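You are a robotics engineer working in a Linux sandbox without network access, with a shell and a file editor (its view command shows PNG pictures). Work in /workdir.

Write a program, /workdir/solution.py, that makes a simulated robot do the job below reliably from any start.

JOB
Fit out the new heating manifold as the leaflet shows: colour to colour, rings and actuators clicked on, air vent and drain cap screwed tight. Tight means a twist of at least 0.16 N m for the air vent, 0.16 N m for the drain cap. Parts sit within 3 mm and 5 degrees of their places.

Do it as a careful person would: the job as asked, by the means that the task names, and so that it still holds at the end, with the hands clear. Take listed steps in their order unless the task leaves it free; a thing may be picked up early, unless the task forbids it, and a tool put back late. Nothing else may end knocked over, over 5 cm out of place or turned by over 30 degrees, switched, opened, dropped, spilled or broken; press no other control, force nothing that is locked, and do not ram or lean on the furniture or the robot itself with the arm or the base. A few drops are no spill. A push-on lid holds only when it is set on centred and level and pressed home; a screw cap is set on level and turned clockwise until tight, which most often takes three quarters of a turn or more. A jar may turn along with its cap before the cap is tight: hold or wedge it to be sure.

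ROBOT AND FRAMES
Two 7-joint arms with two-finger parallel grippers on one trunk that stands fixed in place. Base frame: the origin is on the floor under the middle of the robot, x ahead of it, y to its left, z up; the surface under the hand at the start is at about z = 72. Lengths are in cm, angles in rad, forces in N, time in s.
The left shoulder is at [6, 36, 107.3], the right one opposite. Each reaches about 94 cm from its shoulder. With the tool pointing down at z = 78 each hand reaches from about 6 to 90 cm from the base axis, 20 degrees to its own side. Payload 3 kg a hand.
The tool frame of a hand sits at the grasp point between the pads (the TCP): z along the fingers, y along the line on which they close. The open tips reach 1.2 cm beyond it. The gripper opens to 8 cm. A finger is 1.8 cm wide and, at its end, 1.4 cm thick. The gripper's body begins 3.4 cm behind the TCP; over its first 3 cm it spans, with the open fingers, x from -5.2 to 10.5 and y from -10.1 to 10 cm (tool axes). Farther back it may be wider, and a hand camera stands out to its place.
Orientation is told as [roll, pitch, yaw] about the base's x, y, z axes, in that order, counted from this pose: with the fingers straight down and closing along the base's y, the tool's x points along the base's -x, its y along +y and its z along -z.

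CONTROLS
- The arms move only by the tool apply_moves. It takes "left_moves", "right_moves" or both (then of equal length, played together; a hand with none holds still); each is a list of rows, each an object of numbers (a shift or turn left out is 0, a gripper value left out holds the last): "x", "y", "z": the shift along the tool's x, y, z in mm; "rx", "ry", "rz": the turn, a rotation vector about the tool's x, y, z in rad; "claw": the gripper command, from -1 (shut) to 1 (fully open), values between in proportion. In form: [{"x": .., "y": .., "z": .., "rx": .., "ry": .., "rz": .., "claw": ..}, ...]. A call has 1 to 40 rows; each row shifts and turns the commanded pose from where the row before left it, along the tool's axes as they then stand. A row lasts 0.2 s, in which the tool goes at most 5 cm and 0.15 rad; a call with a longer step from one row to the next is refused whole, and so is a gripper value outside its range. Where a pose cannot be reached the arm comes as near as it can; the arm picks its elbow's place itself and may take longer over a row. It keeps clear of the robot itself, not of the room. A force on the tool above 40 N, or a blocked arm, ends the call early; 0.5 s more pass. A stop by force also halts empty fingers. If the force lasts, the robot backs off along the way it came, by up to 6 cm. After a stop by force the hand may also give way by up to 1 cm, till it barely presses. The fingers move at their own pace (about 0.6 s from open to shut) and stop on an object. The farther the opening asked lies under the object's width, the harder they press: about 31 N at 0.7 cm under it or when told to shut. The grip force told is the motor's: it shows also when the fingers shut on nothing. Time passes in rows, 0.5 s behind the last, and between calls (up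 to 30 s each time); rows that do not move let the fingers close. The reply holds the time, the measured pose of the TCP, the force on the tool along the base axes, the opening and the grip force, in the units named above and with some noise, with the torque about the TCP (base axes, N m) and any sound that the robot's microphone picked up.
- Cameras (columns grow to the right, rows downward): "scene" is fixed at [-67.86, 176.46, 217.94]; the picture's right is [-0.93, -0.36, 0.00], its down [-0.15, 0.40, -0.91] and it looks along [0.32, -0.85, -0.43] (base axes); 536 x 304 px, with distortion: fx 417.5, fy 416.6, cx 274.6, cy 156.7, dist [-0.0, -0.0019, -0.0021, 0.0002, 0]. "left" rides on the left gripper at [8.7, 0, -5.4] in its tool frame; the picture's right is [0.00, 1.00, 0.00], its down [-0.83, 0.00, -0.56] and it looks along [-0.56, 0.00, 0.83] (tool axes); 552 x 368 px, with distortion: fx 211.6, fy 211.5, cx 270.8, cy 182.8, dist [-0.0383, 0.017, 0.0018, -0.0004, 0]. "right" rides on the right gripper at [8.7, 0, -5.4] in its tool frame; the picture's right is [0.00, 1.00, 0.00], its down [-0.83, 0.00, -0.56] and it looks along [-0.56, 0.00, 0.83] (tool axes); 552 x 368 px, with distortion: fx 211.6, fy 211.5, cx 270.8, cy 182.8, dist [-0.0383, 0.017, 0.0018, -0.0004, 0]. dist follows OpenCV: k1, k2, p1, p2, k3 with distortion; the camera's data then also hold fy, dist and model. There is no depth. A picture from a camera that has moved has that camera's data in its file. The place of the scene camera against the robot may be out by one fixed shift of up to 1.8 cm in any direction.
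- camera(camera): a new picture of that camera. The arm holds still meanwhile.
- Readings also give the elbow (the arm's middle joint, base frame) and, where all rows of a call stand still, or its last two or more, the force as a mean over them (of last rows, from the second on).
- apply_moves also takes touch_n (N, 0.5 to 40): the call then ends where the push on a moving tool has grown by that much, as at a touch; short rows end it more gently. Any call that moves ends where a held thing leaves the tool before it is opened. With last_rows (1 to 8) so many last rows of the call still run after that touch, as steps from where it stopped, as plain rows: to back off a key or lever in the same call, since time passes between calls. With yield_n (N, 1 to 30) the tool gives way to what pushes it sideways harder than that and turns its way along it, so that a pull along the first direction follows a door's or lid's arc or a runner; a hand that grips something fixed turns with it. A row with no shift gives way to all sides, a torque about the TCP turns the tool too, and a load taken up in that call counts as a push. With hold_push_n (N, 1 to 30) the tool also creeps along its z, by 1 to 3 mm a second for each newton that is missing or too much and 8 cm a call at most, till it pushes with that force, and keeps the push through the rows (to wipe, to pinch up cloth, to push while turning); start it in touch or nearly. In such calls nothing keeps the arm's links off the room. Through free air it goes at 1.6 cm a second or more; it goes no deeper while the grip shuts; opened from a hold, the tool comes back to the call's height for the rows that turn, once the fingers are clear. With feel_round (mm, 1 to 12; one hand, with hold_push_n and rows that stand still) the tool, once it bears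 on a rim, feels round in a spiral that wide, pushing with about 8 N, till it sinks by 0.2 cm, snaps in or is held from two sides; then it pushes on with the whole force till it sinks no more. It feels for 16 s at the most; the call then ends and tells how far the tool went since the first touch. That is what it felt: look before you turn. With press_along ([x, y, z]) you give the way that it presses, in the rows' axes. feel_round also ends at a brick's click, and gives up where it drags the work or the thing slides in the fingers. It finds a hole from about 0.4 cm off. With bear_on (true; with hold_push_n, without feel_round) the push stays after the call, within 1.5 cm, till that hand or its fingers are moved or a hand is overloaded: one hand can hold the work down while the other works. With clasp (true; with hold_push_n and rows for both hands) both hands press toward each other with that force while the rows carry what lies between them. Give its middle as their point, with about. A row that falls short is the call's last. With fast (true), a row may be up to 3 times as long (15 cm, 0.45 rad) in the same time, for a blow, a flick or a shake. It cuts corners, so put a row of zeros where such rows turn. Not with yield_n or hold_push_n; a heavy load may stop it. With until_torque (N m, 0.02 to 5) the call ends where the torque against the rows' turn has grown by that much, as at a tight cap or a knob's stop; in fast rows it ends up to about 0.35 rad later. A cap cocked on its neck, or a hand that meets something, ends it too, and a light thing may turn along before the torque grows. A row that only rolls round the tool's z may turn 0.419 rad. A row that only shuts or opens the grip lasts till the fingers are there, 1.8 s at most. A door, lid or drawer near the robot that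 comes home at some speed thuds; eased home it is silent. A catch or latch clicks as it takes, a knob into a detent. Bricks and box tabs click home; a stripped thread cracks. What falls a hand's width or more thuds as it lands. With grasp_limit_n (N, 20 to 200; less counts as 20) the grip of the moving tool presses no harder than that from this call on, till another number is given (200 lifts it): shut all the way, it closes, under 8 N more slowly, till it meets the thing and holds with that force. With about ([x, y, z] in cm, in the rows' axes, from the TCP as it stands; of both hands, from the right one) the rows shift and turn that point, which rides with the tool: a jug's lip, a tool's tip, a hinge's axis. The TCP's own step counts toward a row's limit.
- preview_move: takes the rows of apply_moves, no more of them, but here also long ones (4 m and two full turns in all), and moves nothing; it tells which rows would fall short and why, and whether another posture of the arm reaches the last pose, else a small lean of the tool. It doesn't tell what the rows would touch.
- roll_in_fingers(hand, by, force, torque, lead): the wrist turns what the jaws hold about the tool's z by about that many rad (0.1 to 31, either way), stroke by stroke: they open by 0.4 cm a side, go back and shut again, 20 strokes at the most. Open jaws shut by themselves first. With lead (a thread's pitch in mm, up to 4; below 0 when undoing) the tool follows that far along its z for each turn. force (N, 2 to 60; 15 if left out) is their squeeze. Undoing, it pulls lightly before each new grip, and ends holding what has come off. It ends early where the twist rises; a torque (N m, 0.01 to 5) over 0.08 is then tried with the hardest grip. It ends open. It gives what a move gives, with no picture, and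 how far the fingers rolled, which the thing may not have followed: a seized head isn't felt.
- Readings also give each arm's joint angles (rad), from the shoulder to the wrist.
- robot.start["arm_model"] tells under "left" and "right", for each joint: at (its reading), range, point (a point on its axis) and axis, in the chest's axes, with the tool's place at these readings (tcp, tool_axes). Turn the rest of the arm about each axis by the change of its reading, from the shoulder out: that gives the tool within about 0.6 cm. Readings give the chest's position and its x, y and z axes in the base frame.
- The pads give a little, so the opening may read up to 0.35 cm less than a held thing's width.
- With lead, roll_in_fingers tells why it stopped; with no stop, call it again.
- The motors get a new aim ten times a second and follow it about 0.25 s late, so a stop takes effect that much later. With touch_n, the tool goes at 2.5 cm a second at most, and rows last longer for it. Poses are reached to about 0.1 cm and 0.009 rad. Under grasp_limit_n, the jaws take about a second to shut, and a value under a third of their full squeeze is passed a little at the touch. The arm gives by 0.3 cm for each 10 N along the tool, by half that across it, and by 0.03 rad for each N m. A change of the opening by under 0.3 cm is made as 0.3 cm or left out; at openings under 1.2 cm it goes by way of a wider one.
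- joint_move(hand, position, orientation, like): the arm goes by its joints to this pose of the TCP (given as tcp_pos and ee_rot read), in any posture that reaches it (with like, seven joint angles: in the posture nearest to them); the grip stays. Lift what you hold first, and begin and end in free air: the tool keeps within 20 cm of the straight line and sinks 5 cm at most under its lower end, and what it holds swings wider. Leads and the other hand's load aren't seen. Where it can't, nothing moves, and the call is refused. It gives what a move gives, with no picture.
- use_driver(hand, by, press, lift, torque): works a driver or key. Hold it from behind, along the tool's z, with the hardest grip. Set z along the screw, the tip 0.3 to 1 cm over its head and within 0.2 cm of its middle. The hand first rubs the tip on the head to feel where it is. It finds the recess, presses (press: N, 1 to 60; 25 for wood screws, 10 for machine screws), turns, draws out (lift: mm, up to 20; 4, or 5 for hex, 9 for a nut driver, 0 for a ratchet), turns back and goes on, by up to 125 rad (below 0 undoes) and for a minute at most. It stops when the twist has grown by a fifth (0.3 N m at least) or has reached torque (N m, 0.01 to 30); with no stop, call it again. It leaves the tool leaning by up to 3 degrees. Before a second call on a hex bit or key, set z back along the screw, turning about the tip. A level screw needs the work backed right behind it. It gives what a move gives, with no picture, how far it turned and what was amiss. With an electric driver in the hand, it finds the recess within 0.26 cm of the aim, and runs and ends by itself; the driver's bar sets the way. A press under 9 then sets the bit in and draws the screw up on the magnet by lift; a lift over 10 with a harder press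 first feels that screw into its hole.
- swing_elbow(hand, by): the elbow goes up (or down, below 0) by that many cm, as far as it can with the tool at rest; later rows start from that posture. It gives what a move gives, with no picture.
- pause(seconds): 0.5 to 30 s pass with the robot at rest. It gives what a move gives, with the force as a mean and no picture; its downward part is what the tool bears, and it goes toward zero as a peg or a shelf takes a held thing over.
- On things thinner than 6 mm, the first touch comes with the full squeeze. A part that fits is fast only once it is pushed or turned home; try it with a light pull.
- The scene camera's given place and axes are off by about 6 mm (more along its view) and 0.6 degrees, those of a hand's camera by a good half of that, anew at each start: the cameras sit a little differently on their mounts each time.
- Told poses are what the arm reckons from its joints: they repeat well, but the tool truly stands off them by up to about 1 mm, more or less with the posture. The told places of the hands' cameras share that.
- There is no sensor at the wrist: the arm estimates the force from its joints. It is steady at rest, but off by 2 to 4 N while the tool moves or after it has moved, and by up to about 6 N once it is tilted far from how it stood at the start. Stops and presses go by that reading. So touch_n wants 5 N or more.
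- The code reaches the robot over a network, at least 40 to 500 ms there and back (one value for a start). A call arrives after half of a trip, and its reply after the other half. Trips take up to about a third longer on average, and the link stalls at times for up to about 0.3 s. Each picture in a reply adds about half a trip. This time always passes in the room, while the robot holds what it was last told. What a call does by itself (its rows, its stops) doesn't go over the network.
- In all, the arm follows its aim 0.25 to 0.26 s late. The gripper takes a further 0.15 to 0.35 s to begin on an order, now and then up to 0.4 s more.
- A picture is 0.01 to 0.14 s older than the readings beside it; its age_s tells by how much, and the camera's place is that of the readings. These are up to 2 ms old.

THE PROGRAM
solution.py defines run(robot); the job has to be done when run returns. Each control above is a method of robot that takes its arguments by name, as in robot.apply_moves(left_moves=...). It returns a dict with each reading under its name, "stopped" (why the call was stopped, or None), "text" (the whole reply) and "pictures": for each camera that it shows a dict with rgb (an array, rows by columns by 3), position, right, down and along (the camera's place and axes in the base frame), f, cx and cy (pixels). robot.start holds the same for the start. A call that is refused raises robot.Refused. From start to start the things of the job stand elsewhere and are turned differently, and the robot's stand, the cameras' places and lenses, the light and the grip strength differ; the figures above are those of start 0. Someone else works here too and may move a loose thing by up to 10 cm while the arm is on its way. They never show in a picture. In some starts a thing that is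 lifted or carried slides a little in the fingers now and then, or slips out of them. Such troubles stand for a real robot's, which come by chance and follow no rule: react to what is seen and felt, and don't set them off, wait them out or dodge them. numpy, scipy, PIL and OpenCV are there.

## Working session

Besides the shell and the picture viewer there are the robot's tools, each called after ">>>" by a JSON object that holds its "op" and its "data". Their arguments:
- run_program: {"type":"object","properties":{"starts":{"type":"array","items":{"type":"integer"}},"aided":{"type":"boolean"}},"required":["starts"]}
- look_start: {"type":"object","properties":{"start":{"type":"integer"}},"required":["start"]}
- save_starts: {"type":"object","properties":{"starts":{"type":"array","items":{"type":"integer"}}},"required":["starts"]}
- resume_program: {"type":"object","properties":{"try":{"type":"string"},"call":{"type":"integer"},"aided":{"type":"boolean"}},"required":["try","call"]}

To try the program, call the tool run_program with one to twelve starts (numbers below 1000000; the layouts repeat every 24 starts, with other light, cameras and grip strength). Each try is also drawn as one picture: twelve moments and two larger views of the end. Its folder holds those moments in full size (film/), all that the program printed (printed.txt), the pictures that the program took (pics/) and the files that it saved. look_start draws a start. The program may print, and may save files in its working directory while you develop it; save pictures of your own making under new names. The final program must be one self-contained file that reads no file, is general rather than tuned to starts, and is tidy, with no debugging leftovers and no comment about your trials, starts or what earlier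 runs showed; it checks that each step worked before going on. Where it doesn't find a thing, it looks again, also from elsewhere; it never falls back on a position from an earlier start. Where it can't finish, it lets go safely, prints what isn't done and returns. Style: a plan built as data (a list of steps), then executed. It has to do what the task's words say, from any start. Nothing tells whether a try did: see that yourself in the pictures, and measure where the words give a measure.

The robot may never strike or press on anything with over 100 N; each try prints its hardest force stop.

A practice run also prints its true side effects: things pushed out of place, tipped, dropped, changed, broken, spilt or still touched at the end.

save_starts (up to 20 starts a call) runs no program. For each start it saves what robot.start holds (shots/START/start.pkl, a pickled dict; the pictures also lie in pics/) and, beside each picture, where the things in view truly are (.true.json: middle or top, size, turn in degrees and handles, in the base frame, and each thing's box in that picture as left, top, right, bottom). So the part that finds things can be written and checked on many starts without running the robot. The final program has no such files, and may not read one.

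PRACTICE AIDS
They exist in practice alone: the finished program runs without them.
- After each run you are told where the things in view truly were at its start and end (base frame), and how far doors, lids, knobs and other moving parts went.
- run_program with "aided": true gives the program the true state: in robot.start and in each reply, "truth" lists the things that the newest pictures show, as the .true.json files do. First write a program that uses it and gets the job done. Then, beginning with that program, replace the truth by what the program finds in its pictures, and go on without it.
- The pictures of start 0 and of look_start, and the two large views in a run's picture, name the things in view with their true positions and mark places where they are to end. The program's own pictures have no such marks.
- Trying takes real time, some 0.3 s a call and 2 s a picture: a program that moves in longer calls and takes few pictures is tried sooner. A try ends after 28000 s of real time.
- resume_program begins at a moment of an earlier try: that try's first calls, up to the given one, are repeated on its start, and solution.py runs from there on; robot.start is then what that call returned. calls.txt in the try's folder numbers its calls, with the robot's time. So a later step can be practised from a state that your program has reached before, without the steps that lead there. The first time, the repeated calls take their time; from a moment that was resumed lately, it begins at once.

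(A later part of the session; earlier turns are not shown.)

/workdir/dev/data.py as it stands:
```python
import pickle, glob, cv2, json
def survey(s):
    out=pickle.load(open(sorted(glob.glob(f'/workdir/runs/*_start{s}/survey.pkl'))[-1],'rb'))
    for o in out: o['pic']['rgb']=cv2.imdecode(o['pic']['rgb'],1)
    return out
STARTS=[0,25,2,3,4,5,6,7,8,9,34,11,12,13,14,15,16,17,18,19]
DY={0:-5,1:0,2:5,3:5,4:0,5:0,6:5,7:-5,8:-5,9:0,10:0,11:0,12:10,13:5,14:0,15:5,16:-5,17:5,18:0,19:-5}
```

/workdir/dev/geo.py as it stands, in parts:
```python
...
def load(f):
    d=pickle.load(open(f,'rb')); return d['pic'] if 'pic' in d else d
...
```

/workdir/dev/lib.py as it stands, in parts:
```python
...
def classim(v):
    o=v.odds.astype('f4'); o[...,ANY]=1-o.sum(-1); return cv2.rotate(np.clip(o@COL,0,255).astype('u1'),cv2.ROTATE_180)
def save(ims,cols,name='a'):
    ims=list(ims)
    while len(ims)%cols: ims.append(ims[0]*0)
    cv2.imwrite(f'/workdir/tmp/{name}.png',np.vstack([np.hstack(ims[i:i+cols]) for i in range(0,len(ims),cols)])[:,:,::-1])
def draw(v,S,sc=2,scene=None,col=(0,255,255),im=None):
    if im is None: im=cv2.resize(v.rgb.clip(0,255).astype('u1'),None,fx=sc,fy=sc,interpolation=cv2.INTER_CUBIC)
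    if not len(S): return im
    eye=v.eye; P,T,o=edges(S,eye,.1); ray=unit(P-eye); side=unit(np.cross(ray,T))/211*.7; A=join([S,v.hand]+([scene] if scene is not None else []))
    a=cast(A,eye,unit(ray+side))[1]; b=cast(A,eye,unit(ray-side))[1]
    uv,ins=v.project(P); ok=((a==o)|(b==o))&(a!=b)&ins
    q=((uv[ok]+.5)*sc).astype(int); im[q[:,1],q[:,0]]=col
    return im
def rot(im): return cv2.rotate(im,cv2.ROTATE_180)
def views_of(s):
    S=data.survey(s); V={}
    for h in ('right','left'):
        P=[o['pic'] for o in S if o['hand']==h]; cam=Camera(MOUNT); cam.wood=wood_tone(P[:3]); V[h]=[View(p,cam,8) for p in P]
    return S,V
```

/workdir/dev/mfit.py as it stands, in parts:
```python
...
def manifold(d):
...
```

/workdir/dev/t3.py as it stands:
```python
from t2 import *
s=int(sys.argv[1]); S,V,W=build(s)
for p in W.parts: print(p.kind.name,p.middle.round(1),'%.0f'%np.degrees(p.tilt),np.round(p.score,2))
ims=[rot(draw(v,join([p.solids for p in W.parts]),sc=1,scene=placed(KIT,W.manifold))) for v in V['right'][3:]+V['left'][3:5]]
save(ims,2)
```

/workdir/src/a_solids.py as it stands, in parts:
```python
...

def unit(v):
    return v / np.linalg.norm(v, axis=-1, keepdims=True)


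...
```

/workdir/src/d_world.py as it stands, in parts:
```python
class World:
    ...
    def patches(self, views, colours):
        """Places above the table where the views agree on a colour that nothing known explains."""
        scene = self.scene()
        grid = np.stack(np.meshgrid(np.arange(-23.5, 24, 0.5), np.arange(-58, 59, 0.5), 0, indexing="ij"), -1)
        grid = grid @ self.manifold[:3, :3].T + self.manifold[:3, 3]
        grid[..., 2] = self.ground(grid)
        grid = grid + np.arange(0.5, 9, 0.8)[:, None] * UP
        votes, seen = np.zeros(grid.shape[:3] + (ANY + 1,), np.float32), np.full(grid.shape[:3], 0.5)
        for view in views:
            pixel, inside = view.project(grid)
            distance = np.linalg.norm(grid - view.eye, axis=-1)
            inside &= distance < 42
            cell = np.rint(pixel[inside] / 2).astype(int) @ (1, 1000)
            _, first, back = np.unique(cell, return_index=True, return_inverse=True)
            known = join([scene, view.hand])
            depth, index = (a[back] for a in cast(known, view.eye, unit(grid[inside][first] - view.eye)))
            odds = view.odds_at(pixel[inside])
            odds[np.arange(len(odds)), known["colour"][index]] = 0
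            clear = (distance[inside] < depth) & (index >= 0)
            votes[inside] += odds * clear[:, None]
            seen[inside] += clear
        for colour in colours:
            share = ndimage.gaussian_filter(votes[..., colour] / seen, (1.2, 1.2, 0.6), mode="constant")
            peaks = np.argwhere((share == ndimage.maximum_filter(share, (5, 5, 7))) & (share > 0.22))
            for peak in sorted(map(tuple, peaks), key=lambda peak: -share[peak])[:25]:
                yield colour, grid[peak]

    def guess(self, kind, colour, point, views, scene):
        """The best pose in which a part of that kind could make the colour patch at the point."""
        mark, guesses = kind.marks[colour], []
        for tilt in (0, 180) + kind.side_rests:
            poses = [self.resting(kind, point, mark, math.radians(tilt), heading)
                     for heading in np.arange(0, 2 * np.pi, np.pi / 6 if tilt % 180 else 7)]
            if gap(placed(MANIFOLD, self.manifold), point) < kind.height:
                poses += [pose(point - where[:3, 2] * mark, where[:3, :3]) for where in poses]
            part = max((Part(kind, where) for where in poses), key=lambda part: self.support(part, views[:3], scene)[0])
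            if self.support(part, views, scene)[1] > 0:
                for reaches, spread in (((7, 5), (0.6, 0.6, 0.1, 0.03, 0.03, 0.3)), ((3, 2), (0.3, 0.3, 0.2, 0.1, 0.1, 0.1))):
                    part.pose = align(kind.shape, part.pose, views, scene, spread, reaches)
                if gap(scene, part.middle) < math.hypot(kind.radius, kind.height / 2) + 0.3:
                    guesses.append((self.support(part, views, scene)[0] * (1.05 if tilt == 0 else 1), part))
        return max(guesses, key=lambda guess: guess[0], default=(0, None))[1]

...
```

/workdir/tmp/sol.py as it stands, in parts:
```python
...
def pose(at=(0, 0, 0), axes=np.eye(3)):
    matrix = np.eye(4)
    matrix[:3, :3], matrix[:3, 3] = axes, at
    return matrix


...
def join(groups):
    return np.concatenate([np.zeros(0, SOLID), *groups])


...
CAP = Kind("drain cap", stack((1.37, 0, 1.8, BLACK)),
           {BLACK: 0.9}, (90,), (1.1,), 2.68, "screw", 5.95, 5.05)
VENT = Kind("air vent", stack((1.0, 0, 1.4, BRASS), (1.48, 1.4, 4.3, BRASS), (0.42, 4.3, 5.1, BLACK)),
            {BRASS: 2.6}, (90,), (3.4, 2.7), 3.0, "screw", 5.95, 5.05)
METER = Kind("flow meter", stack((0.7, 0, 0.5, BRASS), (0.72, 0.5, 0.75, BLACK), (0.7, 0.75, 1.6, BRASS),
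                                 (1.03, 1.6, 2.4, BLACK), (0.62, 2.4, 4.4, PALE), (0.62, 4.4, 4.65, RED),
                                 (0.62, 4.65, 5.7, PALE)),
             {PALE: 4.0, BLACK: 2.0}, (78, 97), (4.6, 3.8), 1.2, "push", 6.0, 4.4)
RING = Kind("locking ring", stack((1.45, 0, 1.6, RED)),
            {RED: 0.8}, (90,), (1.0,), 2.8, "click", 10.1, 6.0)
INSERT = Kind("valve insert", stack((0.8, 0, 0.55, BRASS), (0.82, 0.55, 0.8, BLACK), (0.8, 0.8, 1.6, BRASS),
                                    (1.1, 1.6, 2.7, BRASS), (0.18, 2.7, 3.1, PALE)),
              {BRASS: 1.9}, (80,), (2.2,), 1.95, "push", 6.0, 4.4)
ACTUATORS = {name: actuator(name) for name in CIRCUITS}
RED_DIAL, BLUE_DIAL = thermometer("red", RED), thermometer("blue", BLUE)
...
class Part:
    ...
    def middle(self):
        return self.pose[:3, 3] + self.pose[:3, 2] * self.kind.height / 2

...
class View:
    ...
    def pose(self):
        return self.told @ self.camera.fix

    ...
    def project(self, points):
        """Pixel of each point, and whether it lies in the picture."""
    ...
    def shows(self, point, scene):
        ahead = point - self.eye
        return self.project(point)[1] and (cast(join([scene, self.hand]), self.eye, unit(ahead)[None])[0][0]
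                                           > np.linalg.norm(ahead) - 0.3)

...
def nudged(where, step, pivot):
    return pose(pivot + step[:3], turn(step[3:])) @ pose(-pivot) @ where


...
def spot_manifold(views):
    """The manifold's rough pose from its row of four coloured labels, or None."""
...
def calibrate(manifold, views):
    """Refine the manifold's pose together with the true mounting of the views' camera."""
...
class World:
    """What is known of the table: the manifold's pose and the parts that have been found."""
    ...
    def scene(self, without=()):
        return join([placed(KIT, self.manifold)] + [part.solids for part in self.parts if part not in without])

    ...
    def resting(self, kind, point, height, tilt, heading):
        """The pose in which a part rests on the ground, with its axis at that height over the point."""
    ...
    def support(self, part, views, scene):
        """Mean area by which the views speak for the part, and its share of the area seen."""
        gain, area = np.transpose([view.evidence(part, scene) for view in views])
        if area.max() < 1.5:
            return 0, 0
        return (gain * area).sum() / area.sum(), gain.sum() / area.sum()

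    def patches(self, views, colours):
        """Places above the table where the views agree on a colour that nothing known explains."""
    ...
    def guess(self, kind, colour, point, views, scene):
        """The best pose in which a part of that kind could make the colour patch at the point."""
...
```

View /workdir/tmp/a.png

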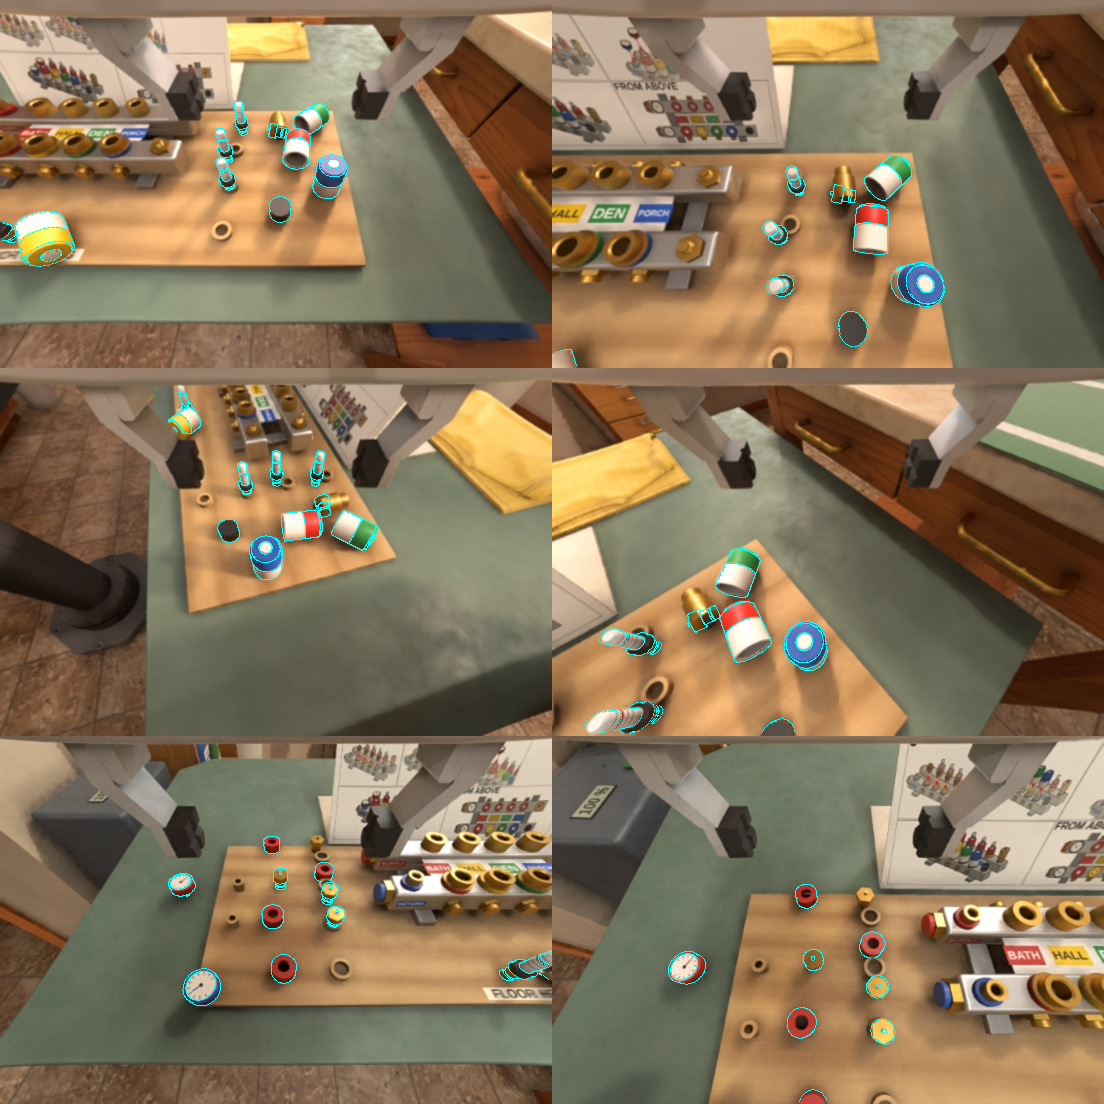

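```bash
cd /workdir/dev; export OMP_NUM_THREADS=1; cat > t4.py <<'E'
from t2 import *
s=int(sys.argv[1]); S,V=views_of(s); m=spot_manifold(V['right'][:3]); ms=[calibrate(m,V[h]) for h in V]
W=World(ms[0]); views=V['right']+V['left']; scene=W.scene()
ims=[]
for colour,point in W.patches(views,[BRASS]):
    near = sorted((view for view in views if view.shows(point, scene)), key=lambda view: np.linalg.norm(view.eye - point))[:5]
    if abs(point[1]+29.5)<4:
        g=W.guess(VENT,colour,point,near,scene)
        print(point.round(1),len(near),g and (g.middle.round(1),np.degrees(g.tilt).round(),g.pose[:3,2].round(2),W.support(g,near,scene)))
        for hd in np.arange(0,6.28,np.pi/6):
            p=Part(VENT,W.resting(VENT,point,2.6,np.pi/2,hd)); print('  ',round(hd,2),np.round(W.support(p,near[:3],scene),2))
        for v in near:
            c=v.project(point)[0].astype(int); 
            im=draw(v,g.solids if g else KIT[:0],sc=4); ci=cv2.resize(rot(classim(v)),None,fx=4,fy=4,interpolation=cv2.INTER_NEAREST)
            im=np.pad(im,((120,120),(120,120),(0,0))); ci=np.pad(ci,((120,120),(120,120),(0,0)))
            ims.append(np.vstack([a[c[1]*4:c[1]*4+240,c[0]*4:c[0]*4+240] for a in (im,ci)]))
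save(ims,5)
E
python3 t4.py 18
```

```text
[ 82.3 -29.   74.2] 5 (array([ 82.4, -29.7,  75.1]), np.float64(8.0), array([0.13, 0.04, 0.99]), (np.float64(3.9164002898476875), np.float64(0.3466956650001415)))
   0.0 [1.49 0.12]
   0.52 [1.93 0.15]
   1.05 [1.91 0.15]
   1.57 [1.03 0.08]
   2.09 [1.52 0.12]
   2.62 [3.08 0.25]
   3.14 [2.17 0.17]
   3.67 [2.15 0.17]
   4.19 [0.59 0.05]
   4.71 [0.29 0.02]
   5.24 [1.   0.08]
   5.76 [1.76 0.14]
[100.8 -33.5  79.7] 5 None
   0.0 [-11.91  -1.  ]
   0.52 [-12.13  -1.  ]
   1.05 [-12.75  -1.  ]
   1.57 [-12.61  -1.  ]
   2.09 [-12.68  -1.  ]
   2.62 [-12.39  -1.  ]
   3.14 [-11.58  -1.  ]
   3.67 [-11.96  -1.  ]
   4.19 [-12.72  -1.  ]
   4.71 [-12.4  -1. ]
   5.24 [-12.73  -1.  ]
   5.76 [-12.46  -1.  ]
[100.3 -27.5  79.7] 5 None
   0.0 [-11.77  -1.  ]
   0.52 [-11.86  -1.  ]
   1.05 [-12.51  -1.  ]
   1.57 [-12.62  -1.  ]
   2.09 [-12.73  -1.  ]
   2.62 [-12.71  -1.  ]
   3.14 [-11.67  -1.  ]
   3.67 [-11.7  -1. ]
   4.19 [-12.47  -1.  ]
   4.71 [-12.37  -1.  ]
   5.24 [-12.63  -1.  ]
   5.76 [-12.83  -1.  ]
```

View /workdir/tmp/a.png

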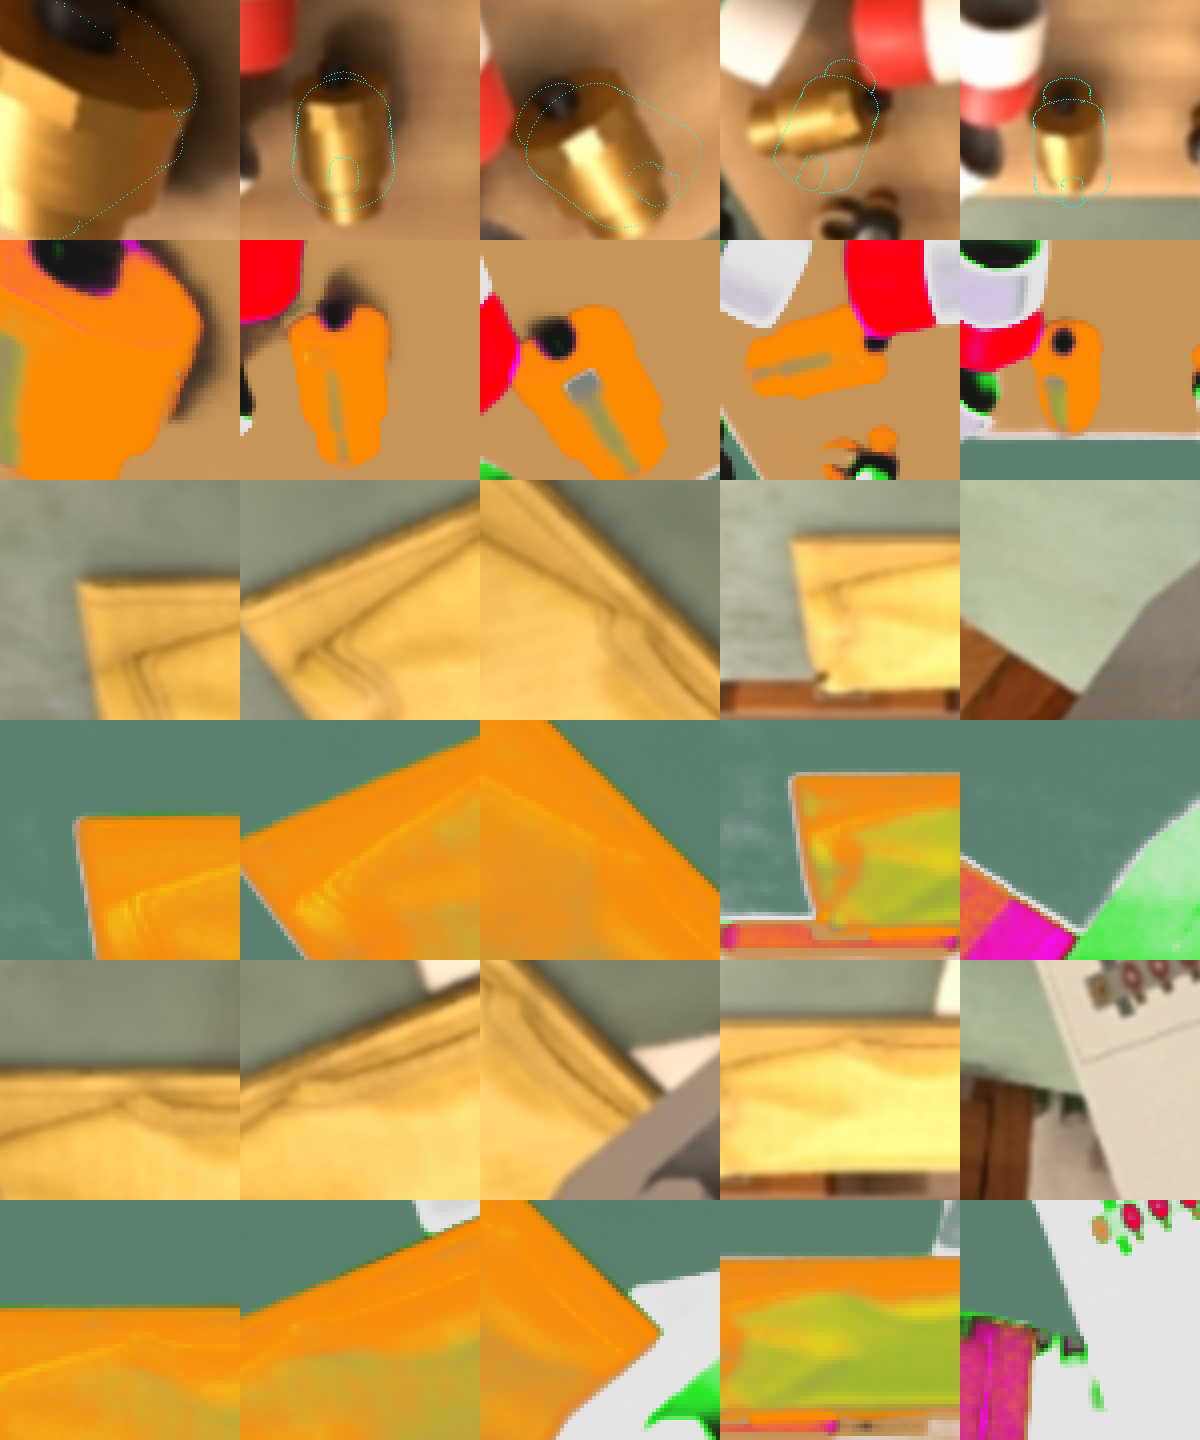

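```bash
cd /workdir; python3 - <<'E'
p='src/d_world.py'; s=open(p).read()
s=s.replace('''    def guess(self, kind''','''    def climb(self, part, views, scene):
        """Shift and swivel a part in coarse steps for as long as the views like it better."""
        steps = np.diag([0.7, 0.7, 0, 0, 0, 0.35])[[0, 1, 5] if 0.1 < part.tilt < 3 else [0, 1]]
        best = self.support(part, views, scene)[0], part
        for _ in range(5):
            trials = [Part(part.kind, nudged(part.pose, step, part.middle)) for step in (*steps, *-steps)]
            best = max([best] + [(self.support(trial, views, scene)[0], trial) for trial in trials], key=first)
            if best[1] is part:
                break
            part = best[1]
        return part

    def guess(self, kind''')
s=s.replace('''            if self.support(part, views, scene)[1] > 0:
''','''            if self.support(part, views, scene)[1] > 0:
                part = self.climb(part, views[:3], scene)
''')
s=s.replace("key=lambda guess: guess[0], default","key=first, default")
s=s.replace("_, first, back = np.unique","_, sample, back = np.unique").replace("grid[inside][first]","grid[inside][sample]")
open(p,'w').write(s)
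p='src/a_solids.py'; s=open(p).read()
s=s.replace('''def unit(v):''','''def first(items):
    return items[0]


def unit(v):''')
open(p,'w').write(s)
E
cat > dev/t2all.sh <<'E'
cd /workdir/dev; export OMP_NUM_THREADS=1
python3 t2.py 0 3 4 7 9 11 2 5 6 8 > ../tmp/o1 2>&1 & sleep 2; python3 t2.py 13 15 16 17 25 34 12 14 18 19 > ../tmp/o2 2>&1; wait; cat ../tmp/o1 ../tmp/o2 | grep -v "no truth.* \(air vent\|drain cap\|locking ring\|blue act\)"
E
bash dev/t2all.sh
```

```text
0 34s
   locking ring [90.3, 26.1, 73.3] 20 err [-0.09 -0.04 -0.2 ] tilt 13 raw 13 dz -0.20 [5.86 0.88]
   n 20 xy err med 0.08 max 0.16 min share 0.57
3 35s
   n 20 xy err med 0.11 max 0.17 min share 0.57
4 34s
   valve insert [76.3, 23.9, 74.4] 0 err [ 0.24 -0.12  0.05] tilt 0 raw 4 dz -0.18 [3.38 0.64]
   n 20 xy err med 0.11 max 0.27 min share 0.59
7 33s
   n 20 xy err med 0.06 max 0.12 min share 0.49
9 35s
   n 20 xy err med 0.16 max 0.21 min share 0.53
11 34s
   valve insert [92.3, 28.7, 73.0] 80 err [-0.29 -0.01  0.29] tilt 71 raw 71 dz 0.29 [2.3  0.44]
   n 20 xy err med 0.04 max 0.29 min share 0.44
2 33s
   n 20 xy err med 0.06 max 0.13 min share 0.45
5 31s
   n 20 xy err med 0.09 max 0.15 min share 0.57
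6 34s
   n 20 xy err med 0.05 max 0.10 min share 0.50
8 33s
   n 20 xy err med 0.06 max 0.11 min share 0.50
13 34s
   n 20 xy err med 0.06 max 0.17 min share 0.47
15 34s
   n 20 xy err med 0.04 max 0.11 min share 0.49
16 36s
   n 20 xy err med 0.09 max 0.17 min share 0.50
17 36s
   n 20 xy err med 0.05 max 0.13 min share 0.57
25 32s
   locking ring [90.2, 25.1, 73.3] 22 err [-0.02  0.02 -0.13] tilt 13 raw 13 dz -0.13 [5.91 0.87]
   n 20 xy err med 0.06 max 0.15 min share 0.48
34 34s
   n 20 xy err med 0.05 max 0.14 min share 0.54
12 35s
   n 20 xy err med 0.11 max 0.19 min share 0.44
14 33s
   n 20 xy err med 0.06 max 0.13 min share 0.49
18 33s
   n 20 xy err med 0.05 max 0.12 min share 0.51
19 34s
   n 20 xy err med 0.05 max 0.15 min share 0.48
```

```bash
cd /workdir/dev; export OMP_NUM_THREADS=1
cat > worlds.py <<'E'
from lib import *
KINDS={k.name:k for k in [CAP,VENT,METER,RING,INSERT,RED_DIAL,BLUE_DIAL,*ACTUATORS.values()]}
def world(s):
    m,P,C=pickle.load(open(f'/workdir/tmp/world{s}.pkl','rb')); W=World(m); W.parts=[Part(KINDS[n],p) for n,p in P]; return W
if __name__=='__main__':
    for s in data.STARTS:
        W=world(s); out=[]
        for p in W.parts:
            m=p.middle; sh=np.array([6,36*np.sign(m[1]-0)]); v=m[:2]-sh; r=np.linalg.norm(v); a=p.pose[:3,2]
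            rel=np.degrees((math.atan2(a[1],a[0])-math.atan2(v[1],v[0])+np.pi)%(2*np.pi)-np.pi)
            if p.tilt>.1: out.append('%s r%.0f z%.1f t%.0f h%.0f'%(p.kind.name.split()[-1][:4],r,m[2],np.degrees(p.tilt),rel))
            elif r>83: out.append('%s r%.0f z%.1f'%(p.kind.name.split()[-1][:4].upper(),r,m[2]))
        print(s,W.manifold[:2,3].round(1),'; '.join(out))
E
python3 worlds.py
```

```text
0 [78.8 -5.5] actu r58 z74.8 t90 h-60; vent r77 z74.4 t90 h-68; ring r85 z73.1 t13 h9; RING r86 z72.8
25 [78.8 -0.5] actu r65 z74.8 t90 h35; actu r64 z74.8 t90 h47; vent r77 z74.4 t90 h-177; ring r85 z73.2 t13 h7; RING r86 z72.8
2 [78.8  4.6] actu r61 z74.8 t90 h38; actu r79 z74.8 t90 h-178; INSE r86 z73.5
3 [78.7  4.5] actu r64 z74.8 t90 h124; actu r63 z74.8 t90 h70; actu r57 z74.8 t90 h80; RING r86 z72.8
4 [78.8 -0.5] actu r72 z74.9 t89 h1; actu r71 z74.8 t90 h-73; actu r62 z74.8 t90 h-21; vent r70 z74.4 t90 h8; inse r85 z73.1 t80 h8
5 [78.8 -0.5] actu r66 z74.8 t90 h0; actu r78 z74.8 t90 h-90; actu r62 z74.8 t90 h-178; actu r61 z74.8 t90 h57; INSE r83 z74.4
6 [78.8  4.5] actu r72 z74.8 t90 h40; actu r56 z74.8 t90 h-37; vent r69 z74.4 t90 h-135; INSE r85 z73.5
7 [78.9 -5.5] actu r63 z74.8 t90 h-109; actu r57 z74.8 t90 h-128; vent r72 z74.4 t90 h-49; INSE r86 z73.6; INSE r86 z73.6
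8 [78.8 -5.5] actu r59 z74.8 t90 h34; vent r75 z74.4 t98 h-150; RING r84 z73.7; INSE r86 z73.5
9 [78.9 -0.6] actu r73 z74.8 t90 h108; actu r59 z74.8 t90 h-6; vent r72 z74.4 t90 h-103; ther r70 z73.8 t90 h89; RING r86 z72.8
34 [78.8 -0.5] actu r75 z74.8 t90 h70; actu r69 z74.8 t90 h113; actu r55 z74.8 t90 h-63; vent r78 z74.4 t90 h155; inse r85 z73.1 t80 h2
11 [78.8 -0.5] actu r65 z74.8 t90 h-2; actu r79 z74.8 t90 h-135; actu r59 z74.8 t90 h73; vent r78 z74.3 t103 h170; INSE r86 z73.5; inse r86 z73.3 t71 h-146
12 [78.8  9.4] actu r79 z74.8 t90 h12; actu r57 z74.8 t90 h-90; vent r76 z74.4 t90 h-143; INSE r87 z73.5
13 [78.8  4.6] actu r73 z74.8 t90 h-61; actu r79 z74.8 t90 h166; actu r58 z74.8 t90 h179; ther r78 z73.5 t24 h-118; INSE r86 z73.6
14 [78.8 -0.5] actu r71 z74.8 t90 h75; actu r74 z73.9 t90 h153; actu r59 z74.8 t90 h29; INSE r87 z73.5
15 [78.9  4.5] actu r65 z74.8 t90 h76; actu r55 z74.8 t90 h102; ther r73 z73.8 t90 h88; RING r85 z72.8; INSE r86 z73.6
16 [78.8 -5.4] actu r65 z74.8 t90 h102; actu r72 z74.8 t90 h-40; actu r62 z74.8 t90 h-42; vent r73 z74.4 t90 h99; inse r87 z73.1 t80 h-64
17 [78.7  4.4] actu r79 z74.8 t90 h116; actu r69 z74.8 t90 h-73; actu r78 z74.8 t90 h115; actu r57 z74.8 t90 h-121; RING r86 z72.8; vent r64 z74.4 t97 h-110; INSE r85 z73.6
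18 [78.8 -0.5] actu r66 z74.8 t90 h-166; actu r71 z74.8 t90 h-10; actu r78 z74.8 t90 h-49; vent r77 z74.4 t90 h179; cap r79 z75.0 t81 h171
19 [78.8 -5.5] actu r66 z74.8 t90 h-49; actu r79 z74.8 t90 h-91; actu r60 z74.8 t90 h157; vent r77 z74.4 t90 h150; INSE r87 z73.5
```

```bash
cd /workdir/dev; export OMP_NUM_THREADS=1; python3 - <<'E'
import pickle,glob
for f in sorted(glob.glob('/workdir/shots/*/start.pkl'))[:30]:
    s=pickle.load(open(f,'rb')); print(f.split('/')[-2],s['chest position'],s['left_tcp_pos'],s['right_tcp_pos'],s['left_ee_rot'])
print(s.keys()); print(s['arm_model']['right']); print(s['chest axes'])
E
python3 t3.py 18 | grep -i "cap\|vent"
```

```text
0 [-0.02, -0.0, 107.31] [47.31, 23.91, 103.44] [59.88, -25.11, 106.53] [0.0, 0.002, 0.0]
1 [-0.0, -0.01, 107.3] [55.66, 23.63, 105.61] [59.77, -20.67, 103.17] [0.0, 0.0, -0.002]
10 [-0.0, -0.0, 107.3] [58.17, 30.29, 108.09] [53.49, -23.11, 109.42] [0.0, 0.0, -0.002]
11 [0.01, -0.01, 107.31] [50.25, 26.22, 109.02] [50.04, -14.58, 106.76] [0.0, 0.0, 0.0]
12 [-0.01, 0.01, 107.31] [53.33, 25.96, 102.36] [52.98, -21.11, 107.75] [-0.002, 0.002, -0.004]
13 [0.02, 0.02, 107.29] [60.04, 31.75, 109.34] [67.21, -15.8, 108.39] [0.0, 0.0, 0.0]
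14 [0.01, 0.0, 107.29] [61.58, 21.8, 101.07] [57.67, -28.69, 106.45] [0.0, 0.0, 0.0]
15 [0.0, -0.0, 107.3] [54.34, 24.18, 107.14] [66.05, -14.53, 100.89] [0.0, 0.0, 0.0]
16 [-0.02, -0.0, 107.31] [60.99, 31.69, 109.73] [61.82, -28.36, 107.56] [0.0, 0.0, 0.0]
17 [0.01, 0.01, 107.3] [53.76, 32.21, 106.82] [63.8, -11.06, 99.17] [0.0, 0.0, 0.0]
18 [-0.01, -0.02, 107.29] [50.5, 26.37, 100.62] [55.77, -12.81, 109.26] [0.0, 0.0, 0.0]
19 [-0.0, 0.01, 107.3] [57.25, 13.58, 105.5] [49.12, -30.45, 109.42] [0.0, 0.0, 0.0]
2 [-0.01, 0.01, 107.31] [46.53, 30.62, 101.45] [64.63, -16.92, 107.43] [0.0, 0.0, -0.002]
3 [-0.01, -0.01, 107.3] [57.69, 23.39, 98.9] [61.82, -21.36, 108.81] [0.0, 0.0, 0.002]
4 [0.0, -0.0, 107.31] [55.22, 31.33, 106.72] [51.05, -17.78, 102.52] [0.0, -0.004, -0.002]
5 [0.01, 0.0, 107.31] [55.52, 25.31, 100.73] [48.14, -19.48, 106.41] [0.0, -0.002, 0.0]
6 [-0.01, -0.0, 107.31] [46.4, 29.06, 103.02] [59.52, -18.73, 107.81] [0.0, 0.0, 0.0]
7 [0.02, -0.02, 107.32] [52.64, 21.33, 99.02] [47.79, -19.04, 102.74] [0.0, 0.0, 0.0]
8 [-0.01, 0.01, 107.31] [61.03, 19.06, 107.3] [52.37, -31.42, 108.91] [0.0, 0.0, 0.0]
9 [0.0, -0.0, 107.29] [51.48, 21.81, 104.5] [52.33, -17.24, 101.75] [0.002, -0.002, -0.005]
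dict_keys(['stopped', 'text', 't', 'left_tcp_pos', 'left_ee_rot', 'left_ft_force', 'left_torque', 'left_gripper_width', 'left_finger_force', 'left_joint angles', 'left_elbow', 'right_tcp_pos', 'right_ee_rot', 'right_ft_force', 'right_torque', 'right_gripper_width', 'right_finger_force', 'right_joint angles', 'right_elbow', 'chest position', 'chest axes', 'head pan, tilt', 'pictures', 'arm_model'])
{'at': [0.29688, -0.07854, 0.08674, 2.3082, 0.00855, 0.91176, 0.37926], 'range': [[-2.86234, 2.86234], [-1.72788, 1.72788], [-2.86234, 2.86234], [0.10472, 3.03687], [-2.86234, 2.86234], [-0.57596, 3.12414], [-3.64774, 2.07694]], 'point': [[6.0, -36.0, 0.0], [6.0, -36.0, 0.0], [3.63, -36.73, 31.5], [11.25, -33.64, 32.15], [44.14, -20.5, 15.16], [44.14, -20.5, 15.16], [52.31, -17.26, 4.46]], 'axis': [[0.0, 0.0, 1.0], [-0.2926, 0.9562, 0.0], [-0.0751, -0.023, 0.9969], [-0.3741, 0.9274, -0.0068], [0.7347, 0.2919, -0.6123], [-0.3692, 0.9293, 0.0], [0.0, 0.0, -1.0]], 'slides': [False, False, False, False, False, False, False], 'tcp': [52.31, -17.26, -5.54], 'tool_axes': [[-1.0, 0.001, 0.0], [0.001, 1.0, 0.0], [0.0, 0.0, -1.0]]}
[[1.0, 0.0, 0.0], [0.0, 1.0, 0.0], [0.0, 0.0, 1.0]]
air vent [ 82.8 -29.7  74.4] 90 [9.13 0.73]
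drain cap [80.4  9.3 75. ] 81 [3.02 0.62]
```

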